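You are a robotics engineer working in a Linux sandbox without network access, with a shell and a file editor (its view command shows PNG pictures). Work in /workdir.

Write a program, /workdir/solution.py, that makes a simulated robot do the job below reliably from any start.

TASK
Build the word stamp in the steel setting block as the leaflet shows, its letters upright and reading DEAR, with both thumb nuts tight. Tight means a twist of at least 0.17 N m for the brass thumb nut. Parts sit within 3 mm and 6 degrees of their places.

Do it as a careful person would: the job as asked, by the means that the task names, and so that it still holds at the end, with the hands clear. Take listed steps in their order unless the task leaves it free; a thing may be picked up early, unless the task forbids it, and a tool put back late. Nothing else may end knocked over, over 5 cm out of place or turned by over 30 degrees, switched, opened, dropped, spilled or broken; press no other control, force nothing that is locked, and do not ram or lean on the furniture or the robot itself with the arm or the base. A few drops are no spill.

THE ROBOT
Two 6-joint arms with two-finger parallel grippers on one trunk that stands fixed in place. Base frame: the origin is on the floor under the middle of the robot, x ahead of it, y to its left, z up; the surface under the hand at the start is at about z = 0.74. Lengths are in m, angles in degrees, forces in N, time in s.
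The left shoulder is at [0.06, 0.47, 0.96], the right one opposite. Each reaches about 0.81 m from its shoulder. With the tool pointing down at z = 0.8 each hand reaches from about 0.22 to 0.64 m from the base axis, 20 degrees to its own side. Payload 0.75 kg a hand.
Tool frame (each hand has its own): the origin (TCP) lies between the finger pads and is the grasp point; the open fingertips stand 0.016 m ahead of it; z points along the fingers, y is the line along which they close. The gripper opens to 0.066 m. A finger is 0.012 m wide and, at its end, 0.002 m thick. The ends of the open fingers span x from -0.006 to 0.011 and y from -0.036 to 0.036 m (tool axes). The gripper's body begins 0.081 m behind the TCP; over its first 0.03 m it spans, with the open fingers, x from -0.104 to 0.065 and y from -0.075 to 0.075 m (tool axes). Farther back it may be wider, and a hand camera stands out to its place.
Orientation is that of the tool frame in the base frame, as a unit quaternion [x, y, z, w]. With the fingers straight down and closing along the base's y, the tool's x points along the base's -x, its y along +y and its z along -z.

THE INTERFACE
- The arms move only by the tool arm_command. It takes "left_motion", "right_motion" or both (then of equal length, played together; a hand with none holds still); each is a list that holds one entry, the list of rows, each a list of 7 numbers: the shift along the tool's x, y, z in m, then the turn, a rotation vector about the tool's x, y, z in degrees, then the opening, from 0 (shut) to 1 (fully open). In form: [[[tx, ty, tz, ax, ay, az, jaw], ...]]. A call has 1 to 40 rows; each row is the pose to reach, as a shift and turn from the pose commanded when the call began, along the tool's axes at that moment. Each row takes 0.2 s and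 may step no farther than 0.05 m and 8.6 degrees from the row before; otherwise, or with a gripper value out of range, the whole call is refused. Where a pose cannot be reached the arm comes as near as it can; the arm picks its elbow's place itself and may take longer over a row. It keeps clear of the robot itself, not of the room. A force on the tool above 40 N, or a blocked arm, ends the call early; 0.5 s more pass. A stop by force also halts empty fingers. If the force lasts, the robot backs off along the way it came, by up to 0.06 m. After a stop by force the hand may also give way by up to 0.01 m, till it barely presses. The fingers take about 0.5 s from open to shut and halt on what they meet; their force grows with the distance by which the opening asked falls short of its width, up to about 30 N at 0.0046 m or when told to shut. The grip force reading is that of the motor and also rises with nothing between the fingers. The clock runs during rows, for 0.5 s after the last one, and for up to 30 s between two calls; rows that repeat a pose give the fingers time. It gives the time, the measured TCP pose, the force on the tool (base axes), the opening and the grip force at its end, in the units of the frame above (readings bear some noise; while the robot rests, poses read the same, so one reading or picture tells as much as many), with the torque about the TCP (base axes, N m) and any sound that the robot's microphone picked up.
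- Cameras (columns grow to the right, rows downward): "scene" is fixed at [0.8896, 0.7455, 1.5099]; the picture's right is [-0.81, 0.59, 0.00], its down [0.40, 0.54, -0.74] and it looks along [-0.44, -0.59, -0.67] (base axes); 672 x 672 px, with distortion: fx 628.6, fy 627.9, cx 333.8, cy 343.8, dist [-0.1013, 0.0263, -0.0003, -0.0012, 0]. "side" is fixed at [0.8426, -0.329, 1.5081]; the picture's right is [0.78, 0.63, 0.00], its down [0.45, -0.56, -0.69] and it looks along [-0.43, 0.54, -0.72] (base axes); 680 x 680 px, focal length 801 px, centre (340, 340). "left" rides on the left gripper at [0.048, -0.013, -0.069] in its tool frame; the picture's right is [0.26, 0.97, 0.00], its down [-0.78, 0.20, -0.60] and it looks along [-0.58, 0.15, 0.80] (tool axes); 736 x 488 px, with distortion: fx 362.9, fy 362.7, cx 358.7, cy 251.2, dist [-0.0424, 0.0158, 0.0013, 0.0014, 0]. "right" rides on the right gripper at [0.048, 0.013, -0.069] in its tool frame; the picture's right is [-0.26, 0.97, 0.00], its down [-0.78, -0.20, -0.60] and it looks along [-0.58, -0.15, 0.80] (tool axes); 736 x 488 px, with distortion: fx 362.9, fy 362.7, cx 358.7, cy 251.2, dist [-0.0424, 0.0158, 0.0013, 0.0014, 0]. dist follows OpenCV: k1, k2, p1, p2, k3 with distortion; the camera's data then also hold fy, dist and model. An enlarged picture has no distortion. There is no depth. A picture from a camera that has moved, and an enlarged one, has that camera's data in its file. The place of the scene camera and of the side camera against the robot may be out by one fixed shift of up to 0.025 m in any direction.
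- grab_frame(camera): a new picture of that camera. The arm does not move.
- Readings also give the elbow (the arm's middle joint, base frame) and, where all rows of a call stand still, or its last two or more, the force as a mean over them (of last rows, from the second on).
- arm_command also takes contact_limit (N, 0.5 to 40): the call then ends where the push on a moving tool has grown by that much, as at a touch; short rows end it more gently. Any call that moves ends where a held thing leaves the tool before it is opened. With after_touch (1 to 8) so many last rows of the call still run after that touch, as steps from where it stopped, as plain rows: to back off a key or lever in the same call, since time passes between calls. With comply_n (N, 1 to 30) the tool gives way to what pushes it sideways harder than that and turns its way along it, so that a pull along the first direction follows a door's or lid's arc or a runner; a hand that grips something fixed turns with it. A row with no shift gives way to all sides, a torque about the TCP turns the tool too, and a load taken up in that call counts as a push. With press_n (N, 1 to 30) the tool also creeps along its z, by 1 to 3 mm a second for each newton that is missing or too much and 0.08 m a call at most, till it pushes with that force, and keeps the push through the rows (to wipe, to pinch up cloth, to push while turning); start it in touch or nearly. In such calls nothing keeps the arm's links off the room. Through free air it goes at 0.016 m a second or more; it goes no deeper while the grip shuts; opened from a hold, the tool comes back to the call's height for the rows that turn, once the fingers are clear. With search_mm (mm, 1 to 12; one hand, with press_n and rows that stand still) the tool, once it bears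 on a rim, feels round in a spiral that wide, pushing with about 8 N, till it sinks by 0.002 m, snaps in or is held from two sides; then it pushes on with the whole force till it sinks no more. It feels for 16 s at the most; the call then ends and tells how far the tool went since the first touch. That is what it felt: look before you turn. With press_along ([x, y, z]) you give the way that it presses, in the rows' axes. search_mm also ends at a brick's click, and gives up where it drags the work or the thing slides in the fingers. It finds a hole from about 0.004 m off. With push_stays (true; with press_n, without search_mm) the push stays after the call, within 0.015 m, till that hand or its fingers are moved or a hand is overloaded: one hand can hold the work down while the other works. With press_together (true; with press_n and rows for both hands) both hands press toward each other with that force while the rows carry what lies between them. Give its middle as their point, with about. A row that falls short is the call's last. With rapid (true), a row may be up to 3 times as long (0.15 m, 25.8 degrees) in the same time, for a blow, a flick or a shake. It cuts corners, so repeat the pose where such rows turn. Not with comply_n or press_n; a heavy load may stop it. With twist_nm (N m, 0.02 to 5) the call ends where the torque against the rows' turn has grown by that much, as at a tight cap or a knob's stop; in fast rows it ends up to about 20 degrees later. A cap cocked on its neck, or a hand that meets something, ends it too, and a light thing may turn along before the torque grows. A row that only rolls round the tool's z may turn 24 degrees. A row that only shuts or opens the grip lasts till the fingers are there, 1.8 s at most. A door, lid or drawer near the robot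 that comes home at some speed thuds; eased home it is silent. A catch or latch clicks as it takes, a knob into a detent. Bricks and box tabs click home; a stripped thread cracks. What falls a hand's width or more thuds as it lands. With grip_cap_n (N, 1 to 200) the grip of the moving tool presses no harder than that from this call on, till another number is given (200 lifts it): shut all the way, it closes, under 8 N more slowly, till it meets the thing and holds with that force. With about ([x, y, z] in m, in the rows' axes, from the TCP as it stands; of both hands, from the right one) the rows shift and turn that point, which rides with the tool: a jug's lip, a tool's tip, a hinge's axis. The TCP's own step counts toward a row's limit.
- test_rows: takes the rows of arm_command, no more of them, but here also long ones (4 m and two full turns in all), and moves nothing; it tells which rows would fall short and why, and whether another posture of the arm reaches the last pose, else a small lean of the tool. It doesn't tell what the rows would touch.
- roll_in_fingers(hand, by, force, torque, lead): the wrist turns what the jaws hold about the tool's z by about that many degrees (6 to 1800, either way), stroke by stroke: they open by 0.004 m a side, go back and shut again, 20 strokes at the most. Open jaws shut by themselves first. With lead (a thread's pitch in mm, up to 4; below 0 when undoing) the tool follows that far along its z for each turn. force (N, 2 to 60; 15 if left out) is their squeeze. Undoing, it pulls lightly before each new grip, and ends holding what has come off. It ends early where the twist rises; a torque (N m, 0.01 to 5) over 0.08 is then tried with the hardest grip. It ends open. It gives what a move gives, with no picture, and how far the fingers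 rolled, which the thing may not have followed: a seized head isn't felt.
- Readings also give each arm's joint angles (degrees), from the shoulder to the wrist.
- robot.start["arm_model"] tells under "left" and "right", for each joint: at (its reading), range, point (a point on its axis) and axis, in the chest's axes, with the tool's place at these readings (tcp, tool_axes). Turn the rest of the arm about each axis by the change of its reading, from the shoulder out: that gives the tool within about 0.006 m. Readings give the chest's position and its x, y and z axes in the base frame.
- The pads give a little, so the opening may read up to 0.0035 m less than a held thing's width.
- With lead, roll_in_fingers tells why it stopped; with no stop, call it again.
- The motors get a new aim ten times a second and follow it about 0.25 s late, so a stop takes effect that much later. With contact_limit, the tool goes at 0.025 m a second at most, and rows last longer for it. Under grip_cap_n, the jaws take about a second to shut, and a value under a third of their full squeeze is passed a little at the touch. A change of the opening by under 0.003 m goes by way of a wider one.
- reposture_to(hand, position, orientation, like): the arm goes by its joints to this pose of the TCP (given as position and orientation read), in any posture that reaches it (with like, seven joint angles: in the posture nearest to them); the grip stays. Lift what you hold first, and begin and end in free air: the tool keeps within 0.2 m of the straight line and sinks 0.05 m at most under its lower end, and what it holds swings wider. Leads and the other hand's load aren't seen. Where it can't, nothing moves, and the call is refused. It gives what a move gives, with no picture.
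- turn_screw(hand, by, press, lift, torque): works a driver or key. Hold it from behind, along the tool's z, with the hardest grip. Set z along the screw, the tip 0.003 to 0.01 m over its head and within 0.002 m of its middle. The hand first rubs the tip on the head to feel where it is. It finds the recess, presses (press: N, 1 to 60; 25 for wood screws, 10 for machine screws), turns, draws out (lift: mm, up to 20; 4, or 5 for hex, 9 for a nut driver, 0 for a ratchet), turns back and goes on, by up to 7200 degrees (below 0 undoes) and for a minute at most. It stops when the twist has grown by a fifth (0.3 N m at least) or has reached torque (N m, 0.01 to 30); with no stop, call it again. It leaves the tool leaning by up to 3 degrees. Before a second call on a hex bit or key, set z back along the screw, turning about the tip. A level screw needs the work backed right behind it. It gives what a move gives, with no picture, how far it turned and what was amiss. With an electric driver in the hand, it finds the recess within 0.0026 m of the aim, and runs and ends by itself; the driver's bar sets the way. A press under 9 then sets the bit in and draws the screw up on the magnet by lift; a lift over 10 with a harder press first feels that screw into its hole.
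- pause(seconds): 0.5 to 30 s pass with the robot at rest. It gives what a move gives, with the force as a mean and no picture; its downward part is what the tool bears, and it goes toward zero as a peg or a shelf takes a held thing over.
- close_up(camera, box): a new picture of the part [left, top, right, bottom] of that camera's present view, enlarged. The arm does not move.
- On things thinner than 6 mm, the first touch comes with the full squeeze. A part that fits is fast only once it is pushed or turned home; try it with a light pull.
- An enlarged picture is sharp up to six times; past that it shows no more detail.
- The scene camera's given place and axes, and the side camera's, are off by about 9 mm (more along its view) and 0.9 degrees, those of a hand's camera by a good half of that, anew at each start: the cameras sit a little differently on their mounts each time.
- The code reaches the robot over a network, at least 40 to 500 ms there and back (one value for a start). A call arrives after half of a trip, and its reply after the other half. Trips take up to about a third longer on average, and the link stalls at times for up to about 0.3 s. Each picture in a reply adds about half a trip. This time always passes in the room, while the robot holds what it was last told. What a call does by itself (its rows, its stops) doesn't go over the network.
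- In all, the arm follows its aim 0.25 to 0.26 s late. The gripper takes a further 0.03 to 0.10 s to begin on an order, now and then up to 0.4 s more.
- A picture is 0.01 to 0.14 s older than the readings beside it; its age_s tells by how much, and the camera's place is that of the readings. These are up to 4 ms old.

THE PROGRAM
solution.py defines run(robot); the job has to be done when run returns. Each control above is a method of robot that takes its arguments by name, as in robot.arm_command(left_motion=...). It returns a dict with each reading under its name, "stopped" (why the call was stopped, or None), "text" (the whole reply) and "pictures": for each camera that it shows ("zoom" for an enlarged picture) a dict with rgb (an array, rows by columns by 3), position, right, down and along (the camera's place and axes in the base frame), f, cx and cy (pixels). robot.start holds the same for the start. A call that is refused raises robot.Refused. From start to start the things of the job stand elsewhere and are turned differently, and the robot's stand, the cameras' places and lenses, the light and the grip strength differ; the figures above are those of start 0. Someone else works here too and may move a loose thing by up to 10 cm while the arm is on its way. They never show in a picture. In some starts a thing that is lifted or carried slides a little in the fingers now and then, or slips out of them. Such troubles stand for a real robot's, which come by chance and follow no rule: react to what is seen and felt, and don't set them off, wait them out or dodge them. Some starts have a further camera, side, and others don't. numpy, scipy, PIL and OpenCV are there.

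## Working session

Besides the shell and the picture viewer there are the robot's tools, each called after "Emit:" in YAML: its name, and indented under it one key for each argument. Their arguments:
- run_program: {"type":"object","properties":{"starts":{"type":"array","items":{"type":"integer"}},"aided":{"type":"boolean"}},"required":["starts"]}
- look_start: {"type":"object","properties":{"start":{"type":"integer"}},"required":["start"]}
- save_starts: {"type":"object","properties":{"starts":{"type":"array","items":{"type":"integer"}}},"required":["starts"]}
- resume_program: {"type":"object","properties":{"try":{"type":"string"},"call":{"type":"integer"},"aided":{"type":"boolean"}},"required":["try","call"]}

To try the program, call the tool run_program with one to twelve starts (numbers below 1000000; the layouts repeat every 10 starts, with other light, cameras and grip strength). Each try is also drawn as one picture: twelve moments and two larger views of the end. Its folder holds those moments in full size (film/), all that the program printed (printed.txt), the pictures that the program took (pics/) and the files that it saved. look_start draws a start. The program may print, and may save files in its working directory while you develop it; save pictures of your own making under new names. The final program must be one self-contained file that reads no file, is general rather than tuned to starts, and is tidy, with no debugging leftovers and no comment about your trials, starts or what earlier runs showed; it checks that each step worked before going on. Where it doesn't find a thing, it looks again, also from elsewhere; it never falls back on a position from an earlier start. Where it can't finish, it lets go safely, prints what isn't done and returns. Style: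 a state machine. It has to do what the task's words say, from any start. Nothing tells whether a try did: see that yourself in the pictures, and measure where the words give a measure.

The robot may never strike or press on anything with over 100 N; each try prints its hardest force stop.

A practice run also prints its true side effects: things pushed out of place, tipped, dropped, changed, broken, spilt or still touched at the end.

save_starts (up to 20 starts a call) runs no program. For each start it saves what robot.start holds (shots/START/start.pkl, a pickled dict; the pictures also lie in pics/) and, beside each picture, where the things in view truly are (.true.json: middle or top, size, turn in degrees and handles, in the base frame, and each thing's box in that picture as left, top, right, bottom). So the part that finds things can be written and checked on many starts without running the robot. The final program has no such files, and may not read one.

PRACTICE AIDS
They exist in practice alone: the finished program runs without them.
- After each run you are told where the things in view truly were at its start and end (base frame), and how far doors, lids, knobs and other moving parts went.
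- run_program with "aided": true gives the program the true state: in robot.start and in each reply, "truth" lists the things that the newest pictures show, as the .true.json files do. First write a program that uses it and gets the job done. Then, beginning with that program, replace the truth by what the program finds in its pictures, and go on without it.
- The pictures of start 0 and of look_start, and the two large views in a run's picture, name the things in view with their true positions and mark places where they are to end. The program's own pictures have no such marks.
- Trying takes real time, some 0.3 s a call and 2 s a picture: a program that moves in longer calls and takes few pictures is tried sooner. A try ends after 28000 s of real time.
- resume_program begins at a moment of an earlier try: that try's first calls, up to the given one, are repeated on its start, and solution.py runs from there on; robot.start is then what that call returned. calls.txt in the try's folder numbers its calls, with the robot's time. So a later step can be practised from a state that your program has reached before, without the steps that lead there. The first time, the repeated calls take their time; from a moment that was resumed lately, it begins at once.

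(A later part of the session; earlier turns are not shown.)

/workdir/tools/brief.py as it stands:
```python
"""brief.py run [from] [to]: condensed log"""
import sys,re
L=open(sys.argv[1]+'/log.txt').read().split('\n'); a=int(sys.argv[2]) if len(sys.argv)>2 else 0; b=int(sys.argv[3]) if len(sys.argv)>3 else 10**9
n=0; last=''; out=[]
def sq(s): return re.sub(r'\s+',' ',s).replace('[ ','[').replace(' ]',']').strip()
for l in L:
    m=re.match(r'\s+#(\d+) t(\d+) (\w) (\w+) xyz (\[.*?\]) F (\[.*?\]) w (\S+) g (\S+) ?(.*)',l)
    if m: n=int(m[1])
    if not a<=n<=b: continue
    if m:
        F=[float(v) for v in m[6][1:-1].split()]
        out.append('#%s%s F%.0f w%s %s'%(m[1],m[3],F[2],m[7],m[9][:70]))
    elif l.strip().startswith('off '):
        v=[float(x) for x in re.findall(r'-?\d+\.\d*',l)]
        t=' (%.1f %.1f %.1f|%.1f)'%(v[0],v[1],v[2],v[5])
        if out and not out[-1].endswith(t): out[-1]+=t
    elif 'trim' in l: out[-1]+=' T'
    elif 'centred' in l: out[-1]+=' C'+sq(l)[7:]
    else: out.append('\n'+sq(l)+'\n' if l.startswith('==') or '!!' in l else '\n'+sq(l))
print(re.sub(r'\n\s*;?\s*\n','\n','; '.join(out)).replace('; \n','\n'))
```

```bash
cd /workdir; grep -n "TROUBLE\|^>> The" runs/033_start105/log.txt | head -24 | cut -c1-120; python tools/brief.py runs/033_start105 270 420 | cut -c1-420 | grep -v "^sight.* ok\|^look" | head -90
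```

```text
117:>> The frame is put in place.
256:>> The letter D is put in place.
356:>> The letter E is put in place.
446:>> The letter A is put in place.
541:>> The letter R is put in place.
929:!! TROUBLE the handle does not go in
1150:>> The handle is put in place.
1240:>> The first nut is put in place.
1303:!! TROUBLE the fingers do not come to rest round the first nut
1460:>> The first nut is run down.
1650:!! TROUBLE the second nut does not go in
1792:!! TROUBLE the second nut does not go in
1909:!! TROUBLE the second nut does not go in
2051:!! TROUBLE the second nut does not go in
2188:!! TROUBLE the second nut does not go in
#270l F-2 w65.9 
== VERIFY handle at 270 cpu 92
sight setting block NO 0.96/0.27 moved [0.17 -0.09 0.32 -0.05 -0.13 0.09]
surprise setting block 632
find setting block True 0.67/0.43 table [457.08 168.29 -0.01 0. 0.02 89.48]
sight frame NO 0.79/0.22 moved [-4.26 0.33 0.49 2.6 -0.42 -0.08]
surprise handle 67
-> handle on frame [-6.81 -0.45 26.42 0.13 2.44 -0.06] chi 16
== CHOOSE handle at 271 cpu 95
sits handle False frame [-6.81 -0.45 26.42 0.13 2.44 -0.06]
move handle left hold [-16.8 0. 18.5 0. 0.] -> frame [0. 0. 27.9 0. 0. 0.]
== PICK handle at 271 cpu 95
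; #272l F-1 w65.9 
surprise setting block 761
-> setting block on table [456.78 156.18 0.01 0.02 0.02 89.28] chi 4
sight frame NO 0.95/0.24 moved [0.54 -0.41 1.36 -1.09 1.46 0.06]
surprise handle 375
-> handle on frame [-5.13 -0.91 33.15 -0.19 3.69 1.39] chi 22
== CHOOSE handle at 273 cpu 97
sits handle False frame [-5.13 -0.91 33.15 -0.19 3.69 1.39]
move handle left hold [-16.8 0. 18.5 0. 0.] -> frame [0. 0. 27.9 0. 0. 0.]
== PICK handle at 273 cpu 97
; #274l F-1 w65.9 
-> setting block on table [456.7 155.97 0.03 0.02 0. 89.3] chi 2
sight frame NO 1.00/0.18 moved [-0.13 -0.07 -0.1 0.36 0.32 0.06]
surprise handle 189
-> handle on frame [-2.08 -0.39 30.52 0.79 1.9 0.01] chi 7; #276l F2 w40.1 
sight setting block NO 0.97/0.21 moved [-0.77 -0.11 -0.29 -0.13 -0.04 0.16]
surprise setting block 1182
find setting block True 0.76/0.40 table [456.86 171.72 -0.02 0.03 -0.03 89.5]
sight frame NO 0.73/0.18 moved [0.94 -0.38 0.16 -0.84 0.75 -0.16]
surprise handle 483
-> handle on frame [-8.3 -0.33 26.81 0.33 1.75 -0.05] chi 24; #278l F2 w40.1  (-0.6 0.6 -8.1|0.2) T; #279l F0 w40.1  (-1.5 0.8 -5.9|-0.2); #280l F2 w40.1  (-1.0 0.5 -5.2|-0.2); #281l F2 w40.1  (2.0 -2.3 -0.4|-0.1); #282l F1 w27.0 
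== INSERT handle at 282 cpu 102
; #283l F-2 w27.0 
surprise handle 38
-> handle on left [-9.56 0.23 17.46 -0.33 -179.99 -1.16] chi 5
sight letter R NO 0.40/0.75 moved [-1.36 -0.17 0.44 -0.16 0.16 0.07]
sight setting block NO 0.72/0.11 moved [0.16 -0.07 0.01 -0. 0.04 0.01]
find setting block False
-> frame on setting block [0.53 0.33 9.41 -0.02 0.11 0.] chi 6; #285l F-0 w27.0 ; #286l F2 w27.0 
surprise handle 523
-> handle on left [-5.58 -0.27 16.3 0.31 179.43 4.95] chi 5 (1.2 3.6 -9.5|0.3) T; #288l F0 w27.0  (-5.4 2.8 -8.4|-0.1) T; #289l F0 w27.0  (-1.9 0.2 -8.0|-0.2) T; #290l F1 w27.0  (-2.6 1.9 -7.6|0.1) T; #291l F0 w27.0  (-1.8 0.9 -29.5|-0.1); #292l F0 w27.0  (-0.5 0.2 -28.9|-0.1); #293l F1 w27.0  (-0.5 0.1 -28.1|-0.1); #294l F-0 w27.0  (0.3 -0.3 -26.0|-0.1); #295l F2 w27.0  (0.4 -0.2 -25.4|-0.1); #296l F1 w27.0  (0.8 -0
surprise handle 819
-> handle on left [-6.04 0.11 16.4 0.87 173.25 -0.46] chi 2
inserted False 11.7; #305l F2 w27.0 
surprise handle 309
-> handle on left [-6.34 0.29 15.61 0.23 169.15 -1.59] chi 1 (2.4 -0.7 -10.4|0.5) T; #307l F0 w27.0  (-4.7 3.6 -8.8|-0.1) T; #308l F0 w27.0  (-3.1 0.5 -8.0|-0.0) T; #309l F1 w27.0  (-1.4 0.9 -7.7|-0.5) T; #310l F1 w27.0  (-1.8 1.4 -29.7|0.0); #311l F1 w27.0  (-1.3 1.0 -29.4|0.0); #312l F1 w27.0  (-1.1 1.0 -28.9|0.0); #313l F1 w27.0  (-0.9 0.9 -27.7|0.0); #314l F1 w27.0  (-0.1 0.5 -25.8|0.1); #315l F1 w27.0  (0.3 0.1 
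surprise handle 2129
-> handle on left [-6.33 0.13 12.91 0.11 160.69 -0.74] chi 5
inserted False 13.7; #323l F1 w27.1 
surprise handle 84
-> handle on left [-6.61 0.11 12.88 0.22 159.3 -0.7] chi 0 (2.2 -0.7 -8.7|0.1) T; #325l F1 w27.1  (-4.0 2.6 -9.2|-0.4) T; #326l F1 w27.1  (-1.7 -0.1 -8.0|-0.2) T; #327l F1 w27.1  (-3.2 1.1 -7.6|-0.1) T; #328l F0 w27.1  (-1.4 0.4 -29.0|-0.2); #329l F1 w27.1  (-1.2 0.7 -28.9|-0.3); #330l F1 w27.1  (-0.3 0.6 -26.6|-0.4); #331l F1 w27.1  (0.2 0.1 -25.1|-0.3); #332l F1 w27.1  (0.3 0.0 -24.5|-0.2); #333l F1 w27.1  (0.9 -0.
surprise handle 3720
-> handle on left [-4.14 0.16 12.58 0.58 149.6 -1.09] chi 5
inserted False 12.4; #342l F1 w27.1 
surprise handle 438
-> handle on left [-6.75 0.14 10.49 0.68 147.92 -1.38] chi 3 (2.2 -4.0 -9.5|0.1) T; #344l F1 w27.1  (-6.3 3.8 -13.5|-0.2) T; #345l F1 w27.1  (-4.2 1.4 -11.5|-0.2) T; #346l F1 w27.1  (-3.5 0.9 -10.9|-0.2) T; #347l F0 w27.1  (-2.7 0.2 -32.5|0.1); #348l F2 w27.1  (-2.5 1.0 -32.8|-0.0); #349l F1 w27.1  (-0.8 -0.4 -29.4|-0.2); #350l F1 w27.1  (-0.5 -0.5 -29.0|0.1); #351l F1 w27.1  (-0.4 -0.4 -26.3|-0.1); #352l F3 w27.1  (
surprise handle 4015
-> handle on left [-4.67 0.03 11.24 -0.11 137.24 -0.81] chi 6
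inserted False 12.5
!! TROUBLE the handle does not go in
>> insert: the handle does not go in
== RECOVER handle at 364 cpu 117
; #365l F-4 w27.0 ; #366l F-1 w27.0 
== SURVEY handle at 366 cpu 117
== CHOOSE handle at 366 cpu 117
move handle left hold [-16.8 0. 18.5 0. 0.] -> frame [0. 0. 27.9 0. 0. 0.]
== INSERT handle at 366 cpu 117
; #367l F1 w27.0 
surprise handle 397
-> handle on left [-7.64 -0.06 10.98 0.25 138.15 -2.11] chi 2
surprise setting block 1503
-> setting block on table [456.97 155.23 -0.02 0.07 -0.05 89.47] chi 9
-> frame on setting block [0.56 0.33 9.4 0.04 0.13 -0.] chi 13
== CHOOSE handle at 368 cpu 120
move handle left hold [-16.8 0. 18.5 0. 0.] -> frame [0. 0. 27.9 0. 0. 0.]
== INSERT handle at 368 cpu 120
; #369l F-3 w27.0 
surprise handle 124
-> handle on left [-7.59 0.5 13.21 0.18 137.98 -2.07] chi 1
sight setting block NO 0.95/0.14 moved [-0.34 -0.27 -0.01 0.05 0. -0.07]
find setting block False
-> frame on setting block [0.55 0.32 9.4 0.02 0.12 -0.] chi 3; #371l F2 w27.0 ; #372l F1 w27.0 
surprise handle 37
-> handle on left [-7.36 0.02 12.31 0.12 137.66 -1.29] chi 0 (2.1 -0.4 -8.7|-0.1) T; #374l F1 w27.0  (-4.6 1.1 -10.0|0.0) T; #375l F2 w27.0  (-3.0 0.3 -8.7|0.0) T; #376l F1 w27.0  (-2.6 0.3 -8.9|-0.3) T; #377l F0 w27.0  (-2.8 1.1 -31.5|-0.1); #378l F1 w27.0  (-2.9 1.7 -31.5|-0.1); #379l F1 w27.0  (-2.3 1.5 -30.9|-0.1); #380l F1 w27.0  (-1.6 1.0 -27.4|-0.1); #381l F1 w27.0  (-0.9 0.8 -25.7|-0.1); #382l F1 w27.0  (-0.5
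surprise handle 165
-> handle on left [-6.89 -0.04 10.76 -0.19 135.77 -1.33] chi 1
inserted False 16.0; #391l F1 w27.0 
surprise handle 33
```

```bash
cd /workdir; python tools/brief.py runs/033_start106 47 78 | cut -c1-420 | grep -v "^look"; echo ------; python tools/brief.py runs/033_start107 40 100 | cut -c1-300 | grep -v "^look" | sed -n '/DRAW/,/PICK/p' | head -24
```

```text
#47l F-2 w65.7 
== VERIFY frame at 47 cpu 38
sight setting block NO 1.00/0.29 moved [-0.01 -0.36 -0.33 0.04 -0.13 0.09]
find setting block True 0.68/0.35 table [476.89 91.42 -0.03 0.05 0. 116.06]
sight frame ok 0.88/0.74 moved [-0.87 -0.78 -0.2 -0.07 -0.42 0.22]
-> frame on setting block [-0.23 0.06 9.86 -0.04 -0.44 0.09] chi 2
== CHOOSE frame at 48 cpu 40
sits frame True setting block [-0.23 0.06 9.86 -0.04 -0.44 0.09]
>> The frame is put in place.
move frame left hold [-1.2 0. 22.5 180. 0.] -> setting block [0. 0. 10. 0. 0. 0.]
== CHOOSE frame at 48 cpu 40
move frame left hold [-1.2 0. 22.5 180. 0.] -> setting block [-0.23 0.06 9.86 -0.04 -0.44 0.09]
== DRAW frame at 48 cpu 41
; #49l F-2 w65.7 
sight setting block NO 0.99/0.28 moved [0.07 -0.09 -0.07 0.08 0.02 -0.05]
find setting block True 0.68/0.43 table [476.92 91.37 -0.03 0.05 0.01 116.04]
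sight frame ok 0.85/0.74 moved [-0.11 -0.04 0.15 0.07 -0.12 -0.03]
-> frame on setting block [-0.43 0.05 9.91 -0.05 -0.5 0.11] chi 1; #51l F2 w49.6 
sight setting block NO 0.99/0.26 moved [0.15 0.22 -0.43 0.08 -0.05 -0.04]
find setting block True 0.85/0.29 table [476.83 91.36 -0.03 0.06 0.02 116.03]
sight frame ok 0.87/0.76 moved [-0.11 0.06 -0.25 -0.04 0.32 -0.03]
-> frame on setting block [-0.5 0.06 9.82 -0.08 -0.34 0.11] chi 2; #53l F1 w49.6  (1.2 0.7 -6.5|-0.2) T; #54l F1 w49.6  (-1.5 0.5 -3.6|-0.0); #55l F1 w49.6  (-0.1 0.5 -1.8|0.0); #56l F1 w49.6  (-0.1 0.3 -1.5|0.0); #57l F4 w49.8  (0.1 0.2 -1.1|0.0); #58l F3 w49.8  (0.2 0.0 -1.1|-0.2); #59l F5 w49.8  (0.1 0.0 -1.1|-0.2); #60l F7 w49.9  (0.1 0.0 -1.1|-0.2); #61l F8 w49.9  (-0.1 0.3 -1.0|-0.2)
draw [-15. 25.98 0.]; #62l F10 w37.8 ; #63l F-2 w37.7 ; #64l F-2 w37.7 ; #65l F-3 w37.7 ; #66l F-3 w37.7 ; #67l F-3 w37.7 ; #68l F-3 w37.7 ; #69l F-3 w37.7 ; #70l F-3 w37.7 ; #71l F-2 w43.9 ; #72l F-3 w43.5 ; #73l F-3 w65.8 
sight setting block NO 0.99/0.29 moved [-0.92 -0.91 0.13 0.05 -0.08 -1.18]
surprise setting block 154
find setting block True 0.69/0.40 table [471.41 92.39 0. 0.02 -0.01 114.82]
sight frame ok 0.59/0.85 moved [3.94 0.1 0.42 2.57 0.68 -0.03]
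surprise frame 261
-> frame on setting block [3.38 0.17 10.23 2.48 0.36 0.08] chi 8
sits frame False setting block [3.38 0.17 10.23 2.48 0.36 0.08]
== CHOOSE frame at 74 cpu 50
sits frame False setting block [3.38 0.17 10.23 2.48 0.36 0.08]
move frame left hold [1.2 0. 22.5 0. 0.] -> setting block [0. 0. 10. 0. 0. 0.]
== PICK frame at 74 cpu 51
; #75l F-0 w65.8 ; #76l F0 w65.8 
sight letter E NO 0.50/0.94 moved [0.61 0.17 0.26 -0.08 -0.07 -0.03]
sight letter E ok 0.86/0.94 moved [3.01 -0.05 0.13 -0.11 -0.09 -0.98]
-> letter E on table [314.21 159.88 0.04 -0.02 -0.02 -141.68] chi 16
sight setting block ok 0.86/0.42 moved [23.99 0.94 0.26 -0.04 -0.23 -0.11]
surprise setting block 1506
-> setting block on table [461.03 114.2 0.05 0.12 -0.07 114.69] chi 19
sight frame ok 0.82/0.85 moved [-3.13 -0.3 -0.25 -2.68 -0.18 -0.07]
surprise frame 82
-> frame on setting block [0.37 -0.12 9.94 -0.19 0.25 0.02] chi 5
== CHOOSE frame at 77 cpu 53
sits frame True setting block [0.37 -0.12 9.94 -0.19 0.25 0.02]
>> The frame is put in place.
move frame left hold [1.2 0. 22.5 0. 0.] -> setting block [0. 0. 10. 0. 0. 0.]
== CHOOSE frame at 77 cpu 53
move letter D left hold [3.18 0. 35.12 0. 10.] -> frame [32.25 -0. -3.1 0. 0. 180.]
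== PICK letter D at 77 cpu 53
; #78l F-0 w65.8 
sight letter D ok 0.97/0.93 moved [-0.28 0.49 -0.15 -0.15 -0.09 -0.5]
-> letter D on table [325.06 -83.06 0.03 0. -0.01 81.19] chi 5
------
== DRAW frame at 62 cpu 54
; #63r F-2 w65.8 
sight setting block ok 0.94/0.38 moved [0.18 0.06 -0.01 -0.09 0.04 0.08]
-> setting block on table [485.08 -1.11 0.01 -0.04 -0.09 72.95] chi 2
sight frame ok 0.87/0.84 moved [-0.19 -0.02 -0.34 -0.1 0.06 0.02]
-> frame on setting block [0.21 -0.18 9.51 0.02 0.38 -0.18] chi 2; #65r F2 w49.7 
sight setting block ok 0.97/0.31 moved [-0.16 -0.02 -0.26 -0. 0. 0.04]
-> setting block on table [485.09 -1.15 0. -0.05 -0.09 72.96] chi 1
sight frame ok 0.80/0.92 moved [0.14 0.05 0.19 0.2 -0.21 -0.08]
-> frame on setting block [0.25 -0.16 9.61 0.11 0.27 -0.22] chi 2; #67r F1 w49.7  (-0.7 -1.1 -8.8|-0.1) T; #68r F1 w49.7  (-1.7 -1.4 -7.0|0.2); #69r F2 w49.7  (-1.7 -1.3 -6.7|0.2); #70r F1 w49.7  (-1.4 -0.7 -4.2|0.5); #71r F1 w49.7  (-1.2 -0.5 -3.7|0.5); #72r F2 w49.7  (-0.9 -0.1 -2.3|0.5); #73r F4 
draw [-9. 15.59 0.]; #76r F7 w37.4 ; #77r F5 w37.4 ; #78r F8 w37.4 ; #79r F6 w37.4 ; #80r F6 w37.4 ; #81r F6 w37.4 ; #82r F6 w37.4 ; #83r F10 w37.4 ; #84r F2 w37.4 ; #85r F4 w37.4 ; #86r F3 w37.4 ; #87r F2 w37.4 ; #88r F1 w44.6 ; #89r F-3 w43.9 ; #90r F-3 w65.5 
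sight setting block ok 0.78/0.51 moved [3.21 6.84 0.58 0.07 0.26 -3.37]
surprise setting block 21
-> setting block on table [471.97 20.52 0.05 -0.05 0.01 69.56] chi 6
sight frame ok 0.88/0.87 moved [0. -3.55 3.53 -11.53 -0.48 0.15]
surprise frame 2229
-> frame on setting block [0.22 -3.69 13.05 -11.43 -0.23 -0.06] chi 26
sits frame False setting block [0.22 -3.69 13.05 -11.43 -0.23 -0.06]
== CHOOSE frame at 91 cpu 60
sits frame False setting block [0.22 -3.69 13.05 -11.43 -0.23 -0.06]
move frame left hold [23.35 0. 22.1 0. 10.] -> setting block [0. 0. 10. 0. 0. 0.]
== PICK frame at 91 cpu 60
```

```bash
cd /workdir; grep -n "TROUBLE\|^>> The" runs/033_start107/log.txt | head -14 | cut -c1-150; grep -n "TROUBLE\|^>> The" runs/033_start103/log.txt | head -22 | cut -c1-150;  grep -n "TROUBLE\|^>> The" runs/033_start104/log.txt | head -12 | cut -c1-150
```

```text
63:!! TROUBLE the setting block is not where it was
147:>> The frame is put in place.
323:>> The frame is put in place.
460:>> The letter D is put in place.
557:>> The letter E is put in place.
662:>> The letter A is put in place.
752:>> The letter R is put in place.
854:>> The handle is put in place.
953:>> The first nut is put in place.
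1099:>> The first nut is run down.
1181:>> The second nut is put in place.
1230:!! TROUBLE the right arm was stopped: stopped in row 11 (right hand): the held thing left the tool; the commanded pose is now the measured one
1248:!! TROUBLE the setting block is not where it was
1270:!! TROUBLE the setting block is not where it was
92:>> The frame is put in place.
296:>> The letter D is put in place.
441:>> The letter E is put in place.
522:>> The letter A is put in place.
632:>> The letter R is put in place.
733:>> The handle is put in place.
825:>> The first nut is put in place.
893:!! TROUBLE the fingers do not come to rest round the first nut
1027:>> The first nut is run down.
1171:>> The second nut is put in place.
1256:!! TROUBLE the fingers do not come to rest round the second nut
1333:!! TROUBLE the fingers do not come to rest round the second nut
1589:>> The second nut is made snug.
1687:!! TROUBLE the fingers do not come to rest round the first nut
1776:!! TROUBLE the fingers do not come to rest round the first nut
1784:!! TROUBLE there is no way to get at the first nut
1792:!! TROUBLE there is no way to get at the first nut
1800:!! TROUBLE there is no way to get at the first nut
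1808:!! TROUBLE there is no way to get at the first nut
1816:!! TROUBLE there is no way to get at the first nut
1824:!! TROUBLE there is no way to get at the first nut
1832:!! TROUBLE there is no way to get at the first nut
195:>> The frame is put in place.
274:>> The frame is put in place.
431:>> The letter D is put in place.
531:>> The letter E is put in place.
635:>> The letter A is put in place.
734:>> The letter R is put in place.
885:!! TROUBLE the setting block is not where it was
1023:!! TROUBLE the setting block is not where it was
1056:!! TROUBLE the setting block is not where it was
1089:!! TROUBLE the setting block is not where it was
1281:!! TROUBLE the setting block is not where it was
1316:!! TROUBLE the setting block is not where it was
```

```bash
cd /workdir; awk '/#75 t/,/#89 t/' runs/033_start107/log.txt | tr -s ' ' | cut -c1-110; awk '/#61 t/,/#72 t/' runs/033_start106/log.txt | grep "#" | tr -s ' ' | cut -c1-110; awk '/#520 t/,/#526 t/' runs/033_start107/log.txt | tr -s ' ' | cut -c1-140; grep -B12 -m1 "#521 t" runs/033_start107/log.txt | tr -s ' ' | cut -c1-140
```

```text
 #75 t184 r arm_ xyz [487.3 -9.7 773.9] F [-1.4 -2.03 7.1 ] w 49.9 g 0 
 off right [-0.71 0.1 -1.06] [0.04 0.01 0.46]
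 draw [-9. 15.59 0. ]
 #76 t186 r arm_ xyz [487. -9.4 773.9] F [-2.58 -2.34 6.51] w 37.4 g 29 
 #77 t187 r arm_ xyz [487. -9.1 774. ] F [ -9.7 -11.06 5.35] w 37.4 g 29 
 #78 t188 r arm_ xyz [487.6 -8.2 773.8] F [ -8.47 -12.43 7.67] w 37.4 g 29 
 #79 t190 r arm_ xyz [488.5 -6.3 773.9] F [ -9.04 -13.94 6.27] w 37.4 g 29 
 #80 t191 r arm_ xyz [489. -4.3 773.7] F [ -9.15 -14.82 5.98] w 37.4 g 29 
 #81 t192 r arm_ xyz [489. -4.1 773.7] F [ -8.09 -15.15 5.96] w 37.4 g 30 
 #82 t194 r arm_ xyz [488.1 -2.5 773.7] F [ -6.96 -15.11 6.36] w 37.4 g 29 
 #83 t196 r arm_ xyz [488.1 -2.5 773.6] F [ 0.03 -10.95 9.56] w 37.4 g 29 
 #84 t198 r arm_ xyz [485.2 0.8 773.7] F [ 0.68 -9.49 2.25] w 37.4 g 29 
 #85 t200 r arm_ xyz [485. 1.1 773.6] F [ 1.44 -9.89 4.41] w 37.4 g 30 
 #86 t202 r arm_ xyz [479.6 6.8 773.5] F [ 2.39 -8.59 3.15] w 37.4 g 29 
 #87 t203 r arm_ xyz [476.7 9.8 773.4] F [ 2.92 -6.8 2.18] w 37.4 g 29 
 #88 t204 r arm_ xyz [470.6 16.4 773.7] F [ 5.11 -2.6 1.43] w 44.6 g 2 
 #89 t206 r arm_ xyz [446.8 34.2 818.6] F [ 1.09 1.67 -3.04] w 43.9 g 0 
 #61 t152 l arm_ xyz [475.4 80.5 776.6] F [-5.1 4.49 8.02] w 49.9 g 0 
 #62 t154 l arm_ xyz [475.4 80.3 776.6] F [-0.08 0.08 9.58] w 37.8 g 33 
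 #63 t156 l arm_ xyz [473.8 81.9 776.8] F [ 10.04 -10.42 -2.1 ] w 37.7 g 33 
 #64 t157 l arm_ xyz [469.3 86.1 776.8] F [ 10.46 -10.32 -2.31] w 37.7 g 33 
 #65 t158 l arm_ xyz [466.1 89.9 776.7] F [ 9.5 -10.19 -2.79] w 37.7 g 32 
 #66 t160 l arm_ xyz [463.1 94.1 777. ] F [ 9.41 -10.49 -2.95] w 37.7 g 33 
 #67 t161 l arm_ xyz [460.7 98.4 776.4] F [ 8.54 -10.21 -2.59] w 37.7 g 33 
 #68 t163 l arm_ xyz [459.4 102.4 776.5] F [ 7.58 -10.32 -2.67] w 37.7 g 33 
 #69 t164 l arm_ xyz [458.9 104.6 776.7] F [ 7.49 -10.87 -2.6 ] w 37.7 g 33 
 #70 t166 l arm_ xyz [458.9 104.9 776.8] F [ 7.02 -10.11 -2.97] w 37.7 g 33 
 #71 t167 l arm_ xyz [461.3 108.7 776.6] F [ 3.18 -6.78 -1.9 ] w 43.9 g 1 
 #72 t169 l arm_ xyz [461.7 111.7 823.9] F [ 0.36 -0.67 -2.99] w 43.5 g 0 
 #520 t1050 r arm_ xyz [453.2 -30.7 820.9] F [-1.14 -1.53 -0.9 ] w 32.8 g 0 
 roll q5 -81 twist 0.044 T -0.012 h 6.6 astray [-0.95 1.45 3.46]
 #521 t1052 r arm_ xyz [451.2 -32.9 814.3] F [ 4.27 4.44 -1.61] w 32.8 g 0 
 roll q5 -161 twist -0.022 T -0.011 h 6.6 astray [ 0.07 -0.11 -3.15]
 look v522 right
 wound h 6.70 handle frame [ -0.26 0.11 28.95 -0.5 1.69 179.88] block [470.92 21.78 69.84]
 #523 t1055 r arm_ xyz [451.6 -32.7 815. ] F [ 5.02 6.09 -0.57] w 24.4 g 9 
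 #524 t1058 r arm_ xyz [454.9 -28.7 827.4] F [-6.46 -6.56 -2.06] w 24.4 g 8 
 #525 t1061 r arm_ xyz [459.4 -38.9 816.9] F [ 3.15 2.38 -1.07] w 15.3 g 5 stopped in row 11 (right hand): the held thing left the tool; the
!! TROUBLE the right arm was stopped: stopped in row 11 (right hand): the held thing left the tool; the commanded pose is now the measured o
>> screw: the right arm was stopped: stopped in row 11 (right hand): the held thing left the tool; the commanded pose is now the measured on
== RECOVER second nut at 525 cpu 179
 #526 t1062 r arm_ xyz [458.3 -37. 820.2] F [-2.06 -2.54 -0.15] w 27.9 g 0 
 #513 t1036 r arm_ xyz [453.4 -33. 817.2] F [0.34 0.42 0.79] w 32.8 g 0 
 #514 t1039 r arm_ xyz [456.9 -29.5 819.7] F [3.4 3.72 0.38] w 32.8 g 0 
 #515 t1042 r arm_ xyz [451. -31.2 810.1] F [ 7.62 8.32 -2.04] w 32.8 g 0 
 roll q5 -161 twist -0.051 T -0.025 h 6.6 astray [-0.39 1.48 -7.39]
 look v516 right
 #517 t1045 r arm_ xyz [454. -29.5 823.3] F [-4.08 -4.78 -1.03] w 32.8 g 0 
 roll q5 -81 twist 0.020 T -0.047 h 6.7 astray [-0.64 2.7 5.95]
 #518 t1047 r arm_ xyz [451.7 -31.8 813.5] F [ 7.18 7.92 -1.14] w 32.8 g 0 
 roll q5 -161 twist -0.011 T -0.033 h 6.7 astray [-0.8 0.6 -3.95]
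 look v519 right
 #520 t1050 r arm_ xyz [453.2 -30.7 820.9] F [-1.14 -1.53 -0.9 ] w 32.8 g 0 
 roll q5 -81 twist 0.044 T -0.012 h 6.6 astray [-0.95 1.45 3.46]
 #521 t1052 r arm_ xyz [451.2 -32.9 814.3] F [ 4.27 4.44 -1.61] w 32.8 g 0 
```

```bash
cd /workdir && wc -l src/*.py && cat src/a_geom.py src/b_vision.py
```

```text
  173 src/a_geom.py
  225 src/b_vision.py
   51 src/c_kin.py
  195 src/d_parts.py
  144 src/e_belief.py
  185 src/f_eyes.py
  156 src/g_arm.py
  216 src/h_plan.py
  402 src/i_skills.py
  278 src/j_job.py
 2025 total
import copy
import enum
import itertools

import cv2
import numpy as np
from scipy.spatial import ConvexHull
from scipy.spatial.transform import Rotation

MM = 1e-3
UP = np.array([0.0, 0.0, 1.0])


# ---------------------------------------------------------------- geometry

def pose(rot=None, at=(0, 0, 0)):
    out = np.eye(4)
    if rot is not None:
        out[:3, :3] = rot
    out[:3, 3] = at
    return out


def shift(x=0.0, y=0.0, z=0.0):
    return pose(None, (x, y, z))


def rotation(vector):
    return cv2.Rodrigues(np.asarray(vector, float))[0]


def rotvec(rot):
    return Rotation.from_matrix(rot[:3, :3]).as_rotvec()


def turn(axis, degrees):
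    return pose(rotation(np.eye(3)['xyz'.index(axis)] * np.radians(degrees)))


def inv(t):
    return pose(t[:3, :3].T, -t[:3, :3].T @ t[:3, 3])


def apply(t, points):
    return np.asarray(points, float) @ t[:3, :3].T + t[:3, 3]


def unit(v):
    v = np.asarray(v, float)
    return v / np.maximum(np.linalg.norm(v, axis=-1, keepdims=True), 1e-12)


def wrap(degrees, period=360.0):
    return (degrees + period / 2) % period - period / 2


def yaw_of(t):
    return np.degrees(np.arctan2(t[1, 0] - t[0, 1], t[0, 0] + t[1, 1]))


def angle_between(a, b):
    return np.degrees(np.arccos(np.clip(unit(a) @ unit(b), -1, 1)))


def step_of(t):
    """A pose as six numbers: shift and rotation vector."""
    return np.r_[t[:3, 3], rotvec(t)]


def pose_of(step):
    return pose(rotation(step[3:]), step[:3])


def adjoint(t):
    """Carries a small shift and turn from the frame t into the frame that t is given in."""
    rot = t[:3, :3]
    return np.block([[rot, np.cross(t[:3, 3], rot.T).T], [np.zeros((3, 3)), rot]])


def spread(mm, degrees):
    """The covariance of a pose from its standard errors along and about the three axes."""
    return np.diag(np.r_[np.ones(3) * mm * MM, np.ones(3) * np.radians(degrees)] ** 2)


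class Solid:
    """A convex body."""

    BEVELS = unit([d for d in itertools.product((-2, -1, 0, 1, 2), repeat=3) if 2 in np.abs(d)])

    def __init__(self, points):
        self.points = np.asarray(points, float)
        self.low, self.high = self.points.min(axis=0), self.points.max(axis=0)
        self.planes = np.unique(np.round(ConvexHull(self.points).equations, 6), axis=0)
        self.fence = np.vstack([self.planes, np.c_[self.BEVELS, -(self.points @ self.BEVELS.T).max(axis=0)]])

    def distance(self, points):
        return (points @ self.fence[:, :3].T + self.fence[:, 3]).max(axis=-1)

    def hides(self, eye, points, margin):
        """Which of the points lie behind the body, grown by margin, as seen from eye."""
        at_eye = self.planes[:, :3] @ eye + self.planes[:, 3] - margin
        rate = self.planes[:, :3] @ (points - eye).T + 1e-12
        cross = -at_eye[:, None] / rate
        return np.where(rate < 0, cross, 0).max(axis=0) < np.where(rate > 0, np.minimum(cross, 1), 1).min(axis=0)


def hull(points):
    return Solid(np.array(points, float) * MM)


def box(x0, x1, y0, y1, z0, z1):
    return hull(list(itertools.product((x0, x1), (y0, y1), (z0, z1))))


def drum(x, *rings):
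    """An upright round body at x through rings (z, radius)."""
    around = np.linspace(0, 2 * np.pi, 12, endpoint=False)
    return hull([(x + r * np.cos(a), r * np.sin(a), z) for z, r in rings for a in around])


def outline(corners, z):
    """The closed chain of edges through corners (x, y) at height z."""
    points = [(x, y, z) for x, y in corners]
    return [(points[i - 1], points[i]) for i in range(len(points))]


def rectangle(length, width, z, x=0.0):
    return outline([(x + i * length / 2, j * width / 2) for i, j in ((-1, -1), (1, -1), (1, 1), (-1, 1))], z)


def uprights(length, width, z0, z1):
    return [((i * length / 2, j * width / 2, z0), (i * length / 2, j * width / 2, z1))
            for i in (-1, 1) for j in (-1, 1)]


class Shape:
    """What a camera can see of a part, given in mm, with the origin in the middle of its foot.

    lines: straight edges; rings: level circles (x, z, radius); rods: upright round bodies whose
    flanks show (x, radius, z0, z1); balls: (z, radius); solids: convex bodies that hide edges.
    """

    def __init__(self, lines=(), rings=(), rods=(), balls=(), solids=()):
        self.lines = np.array(lines, float).reshape(-1, 2, 3) * MM
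        self.rings, self.rods, self.balls = (np.array(v, float) * MM for v in (rings, rods, balls))
        self.solids = list(solids)

    def pieces(self, eye, length):
        """The edges as seen from eye, cut into pieces of about this length: middles and half spans."""
        lines = list(self.lines)
        for x, radius, z0, z1 in self.rods:
            toward = eye[:2] - (x, 0)
            opening = np.arccos(min(1.0, radius / max(np.linalg.norm(toward), 1e-9)))
            for a in np.arctan2(toward[1], toward[0]) + np.array([opening, -opening]):
                lines.append(np.array([(x + radius * np.cos(a), radius * np.sin(a), z) for z in (z0, z1)]))
        circles = [(np.array([x, 0, z]), radius, np.eye(3)[0], np.eye(3)[1]) for x, z, radius in self.rings]
        for z, radius in self.balls:
            toward = eye - (0, 0, z)
            sine = radius / np.linalg.norm(toward)
            across = unit(np.cross(toward, (0.3, 0.9, 0.1)))
            circles.append(((0, 0, z) + toward * sine ** 2, radius * np.sqrt(1 - sine ** 2),
                            across, np.cross(unit(toward), across)))
        middles, spans = [], []
        for a, b in lines:
            count = max(1, int(round(np.linalg.norm(b - a) / length)))
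            middles.append(a + (b - a) * ((np.arange(count) + 0.5) / count)[:, None])
            spans.append(np.tile((b - a) / count * 0.36, (count, 1)))
        for centre, radius, e1, e2 in circles:
            count = max(10, int(round(2 * np.pi * radius / length)))
            a = np.linspace(0, 2 * np.pi, count, endpoint=False)[:, None]
            middles.append(centre + radius * (np.cos(a) * e1 + np.sin(a) * e2))
            spans.append(radius * min(0.12, 2.2 / count) * (np.cos(a) * e2 - np.sin(a) * e1))
        return np.vstack(middles), np.vstack(spans)


# ---------------------------------------------------------------- pictures and edge fitting

class Picture:
    """One picture with its lens. Points are given in the camera's own frame."""

    def __init__(self, data):
        self.rgb = np.asarray(data['rgb'], np.float32)
        self.height, self.width = self.rgb.shape[:2]
        self.f = np.array([data['f'], data.get('fy', data['f'])], float)
        self.centre = np.array([data['cx'], data['cy']], float) - 0.5
        self.dist = np.array(data.get('dist', np.zeros(5)), float)
        axes = np.array([data['right'], data['down'], data['along']], float).T
        self.given = pose(Rotation.from_matrix(axes).as_matrix(), data['position'])
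        self.smooth = cv2.GaussianBlur(self.rgb, (0, 0), 0.6)

    def pixels(self, points):
        depth = np.maximum(points[..., 2], 1e-4)
        x, y = points[..., 0] / depth, points[..., 1] / depth
        k1, k2, p1, p2, k3 = self.dist.tolist()
        r2 = np.minimum(x * x + y * y, 2.5)
        gain = 1 + r2 * (k1 + r2 * (k2 + r2 * k3))
        u = x * gain + 2 * p1 * x * y + p2 * (r2 + 2 * x * x)
        v = y * gain + 2 * p2 * x * y + p1 * (r2 + 2 * y * y)
        return np.stack([u, v], axis=-1) * self.f + self.centre

    def rays(self, pixels):
        lens = np.array([[self.f[0], 0, self.centre[0]], [0, self.f[1], self.centre[1]], [0, 0, 1]])
        flat = cv2.undistortPoints(np.asarray(pixels, float).reshape(-1, 1, 2), lens, self.dist)[:, 0]
        return np.c_[flat, np.ones(len(flat))]

    def inside(self, pixels, margin=3):
        u, v = pixels[..., 0], pixels[..., 1]
        return (u > margin) & (u < self.width - 1 - margin) & (v > margin) & (v < self.height - 1 - margin)

    def sample(self, pixels, image=None):
        grid = np.asarray(pixels, np.float32)
        flat = grid.reshape(grid.shape[0], -1, 2)
        image = self.smooth if image is None else image
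        out = cv2.remap(image, flat, None, cv2.INTER_LINEAR, borderMode=cv2.BORDER_REPLICATE)
        return out.reshape(grid.shape[:-1] + image.shape[2:])


def directions(image, blur):
    """For each pixel the direction of its edge as a doubled angle, of length 1 on a clear edge."""
    soft = cv2.GaussianBlur(image, (0, 0), max(0.6, blur / 2))
    add = np.ones((1, 3))
    gain = (max(1.0, blur / 1.5) / 4 / (25 + 0.12 * cv2.transform(soft, add))) ** 2
    gx, gy = cv2.Sobel(soft, -1, 1, 0), cv2.Sobel(soft, -1, 0, 1)
    xx, yy, xy = (cv2.transform(a * b, add) * gain for a, b in ((gx, gx), (gy, gy), (gx, gy)))
    total = xx + yy + 0.04
    return cv2.GaussianBlur(cv2.merge([(xx - yy) / total, 2 * xy / total]), (0, 0), blur)


def doubled(along):
    """The doubled angle of the normal to edges that run along these directions."""
    t = unit(along)
    return np.c_[t[:, 1] ** 2 - t[:, 0] ** 2, -2 * t[:, 0] * t[:, 1]]


def unhidden(points, bodies):
    """Which points (camera frame) are behind none of bodies: (solids, pose in the camera, margin)."""
    seen = points[:, 2] > 0.01
    for solids, place, margin in bodies:
        back = inv(place)
        local = apply(back, points)
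        for solid in solids:
            seen &= ~solid.hides(back[:3, 3], local, margin)
    return seen


class Edges:
    """The visible edge pieces of a shape at a guessed pose, and the steps in the picture near each."""

    def __init__(self, picture, shape, place, others, reach, piece_px=11):
        self.picture = picture
        eye = inv(place)[:3, 3]
        length = np.clip(piece_px * np.linalg.norm(eye - (0, 0, 0.015)) / picture.f[0], 1.5 * MM, 8 * MM)
        self.length = length
        middles, spans = shape.pieces(eye, length)
        facing = unhidden(apply(place, middles), [(shape.solids, place, -0.3 * MM)])
        self.possible = facing.sum()
        ends = [apply(place, middles + k * spans) for k in (-1, 1)]
        first, last = picture.pixels(ends[0]), picture.pixels(ends[1])
        keep = picture.inside(first) & picture.inside(last) & (np.linalg.norm(last - first, axis=1) > 1.5)
        keep &= facing & unhidden(ends[0], others) & unhidden(ends[1], others)
        self.index = np.flatnonzero(keep)
        self.points = middles[keep]
        self.count = len(self.points)
        if not self.count:
            return
        self.origin = picture.pixels(apply(place, self.points))
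        self.half = half = (last - first)[keep] / 2
        self.normal = unit(half[:, ::-1] * (1, -1))
        self.offsets = np.arange(-reach, reach + 0.25, 0.5)
        wide = np.arange(-reach - 1, reach + 1.25, 0.5)
        grid = (self.origin[:, None, None] + wide[None, :, None, None] * self.normal[:, None, None]
                + np.linspace(-1, 1, 7)[None, None, :, None] * half[:, None, None])
        profile = picture.sample(grid).mean(axis=2)
        step = np.linalg.norm(profile[:, 4:] - profile[:, :-4], axis=2)
        self.step = step / (25 + 0.35 * (profile[:, 4:] + profile[:, :-4]).mean(axis=2) / 2)
        middle, before, after = self.step[:, 1:-1], self.step[:, :-2], self.step[:, 2:]
        peak = (middle > before) & (middle >= after) & (middle > 0.08)
        self.strength = np.where(peak, middle / (middle + 0.35), 0)
        bend = np.minimum(before - 2 * middle + after, -1e-6)
        self.peaks = self.offsets[1:-1] + 0.5 * np.clip(0.5 * (before - after) / bend, -1, 1)

    def moved(self, points):
        """How far along their normals the pieces lie from where they were sought (camera frame)."""
        return ((self.picture.pixels(points) - self.origin) * self.normal).sum(axis=-1)

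    def rates(self, place):
        """Pixels along the normals for each of the six small moves of the shape in its own frame."""
        now = self.moved(apply(place, self.points))
        return np.stack([(self.moved(apply(place @ pose_of(d), self.points)) - now) / 1e-5
                         for d in np.eye(6) * 1e-5], axis=1), now

    def match(self, now, sigma):
        """For each piece the way to the likeliest step in the picture, and its weight."""
        gap = self.peaks - now[:, None]
        score = self.strength / (1 + (gap / sigma) ** 2) ** 2
        best = score.argmax(axis=1)
        rows = np.arange(self.count)
        return gap[rows, best], score[rows, best]


def hunt(picture, shape, place, cov, others):
    """The pose near place whose edges lie best on the picture's, from a cloud of tries that shrinks."""
    edges = Edges(picture, shape, place, others, 2, piece_px=9)
    if edges.count < 8:
        return place
    pick = np.linspace(0, edges.count - 1, min(edges.count, 140)).astype(int)
    points, normals, origin = edges.points[pick], doubled(edges.half[pick]), edges.origin[pick]
    root = np.linalg.cholesky(cov)
    levers = np.array([((d[:3] + np.cross(d[3:], points)) @ place[:3, :3].T).ravel() for d in np.eye(6)])

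    def project(tries):
        moved = (tries @ root.T @ levers).reshape(len(tries), -1, 3) + apply(place, points)
        return picture.pixels(moved.astype(np.float32))

    random = np.random.default_rng(0)
    tries = np.vstack([np.zeros(6), random.standard_normal((3000, 6)) * 1.3])
    scatter = np.sqrt(((project(tries[:100]) - origin) ** 2).sum(axis=2).mean())
    width = 1.3
    while scatter > 2.5:
        field = directions(picture.rgb, min(max(1.0, scatter / 6), 6.0))
        pixels = project(tries)
        found = picture.sample(pixels, field) * picture.inside(pixels)[..., None]
        score = found.reshape(len(tries), -1) @ normals.ravel() / len(points)
        best = tries[np.argsort(0.002 * (tries ** 2).sum(axis=1) - score)[:30]]
        scatter, width = scatter / 2.2, width / 2.2
        tries = np.vstack([best, np.repeat(best, 50, axis=0) + random.standard_normal((1500, 6)) * width])
    return place @ pose_of(root @ tries[0])


class Sight:
    """The pose of a shape in a picture, fitted to its edges from start under a prior (place, cov).

    score is the share of its visible edges that were found, share how much of it is in view. The
    picture alone asks for the move d from self.place that makes d'.info.d / 2 - pull.d smallest.
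    """

    def __init__(self, picture, shape, place, cov, start, others):
        self.place, self.score, self.share, self.count = start, 0.0, 0.0, 0
        firmness = np.linalg.inv(cov)
        for reach, sigma in ((9, 3.5), (6, 2.0), (4, 1.0), (3, 0.8)):
            edges = Edges(picture, shape, self.place, others, reach)
            if edges.count < 8:
                return
            rates, now = edges.rates(self.place)
            off, move = step_of(inv(place) @ self.place), np.zeros(6)
            for _ in range(5):
                gap, weight = edges.match(now + rates @ move, sigma)
                self.info = rates.T @ (rates * weight[:, None]) * 3
                ask = rates.T @ (weight * gap) * 3 - firmness @ (off + move)
                move += np.linalg.solve(self.info + firmness, ask)
            self.place = self.place @ pose_of(move)
        self.pull = firmness @ (off + move)
        self.score = np.mean((np.abs(gap) < 1.2) & (weight > 0.1))
        self.count, self.share = edges.count, edges.count / edges.possible


def scan(picture, look, table, bounds, others, keep):
    """Likely poses (camera frame) of a part that stands on the plane table, within bounds of it.

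    The picture is laid flat at the height of the part's face, and the face's edges are tried there.
    """
    middles, spans = look.shape.pieces(np.array([0.0, 0.0, 1.0]), look.grain * MM)
    flat = (np.abs(middles[:, 2] - look.face * MM) < 1.5 * MM) & (spans[:, 2] == 0)
    grain = look.grain * MM
    middles, spans = middles[flat, :2] / grain, spans[flat, :2]
    half = int(np.linalg.norm(middles, axis=1).max()) + 2
    xs, ys = (np.arange(low - half * grain, high + half * grain, grain) for low, high in bounds)
    grid = apply(table, np.dstack([*np.meshgrid(xs, ys), np.full((len(ys), len(xs)), look.face * MM)]))
    pixels = picture.pixels(grid)
    seen = picture.inside(pixels) & (grid[..., 2] > 0.4 * np.linalg.norm(grid, axis=2))
    sparse = grid[::4, ::4]
    free = unhidden(sparse.reshape(-1, 3), others).reshape(sparse.shape[:2]).astype(np.uint8)
    seen &= cv2.resize(cv2.erode(free, None), None, fx=4, fy=4)[:len(ys), :len(xs)] > 0
    if not seen.any():
        return []
    rows, columns = np.nonzero(seen)
    top, left = max(rows.min() - 2 * half, 0), max(columns.min() - 2 * half, 0)
    crop = np.s_[top:rows.max() + 2 * half + 1, left:columns.max() + 2 * half + 1]
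    shrink = grain * picture.f[0] / np.median(np.linalg.norm(grid[seen], axis=1))
    source = cv2.GaussianBlur(picture.rgb, (0, 0), max(0.3, 0.4 * shrink))
    field = directions(picture.sample(pixels[crop], source), 0.8) * seen[crop][..., None]
    best = best_yaw = None
    for yaw in look.yaws:
        rot = turn('z', yaw)[:2, :2]
        cells = np.rint(middles @ rot.T).astype(int) + half
        stencil = np.zeros((2 * half + 1, 2 * half + 1, 2), np.float32)
        np.add.at(stencil, (cells[:, 1], cells[:, 0]), doubled(spans @ rot.T))
        response = cv2.matchTemplate(field, stencil, cv2.TM_CCORR) / len(cells)
        if best is None:
            best, best_yaw = response, np.zeros(response.shape)
        best_yaw[response > best] = yaw
        best = np.maximum(best, response)
    found = []
    while len(found) < keep and best.max() > look.faintest:
        row, column = np.unravel_index(best.argmax(), best.shape)
        found.append(table @ shift(xs[left + column + half], ys[top + row + half]) @ turn('z', best_yaw[row, column]))
        cv2.circle(best, (int(column), int(row)), int(0.012 / grain), 0, -1)
    return found
```

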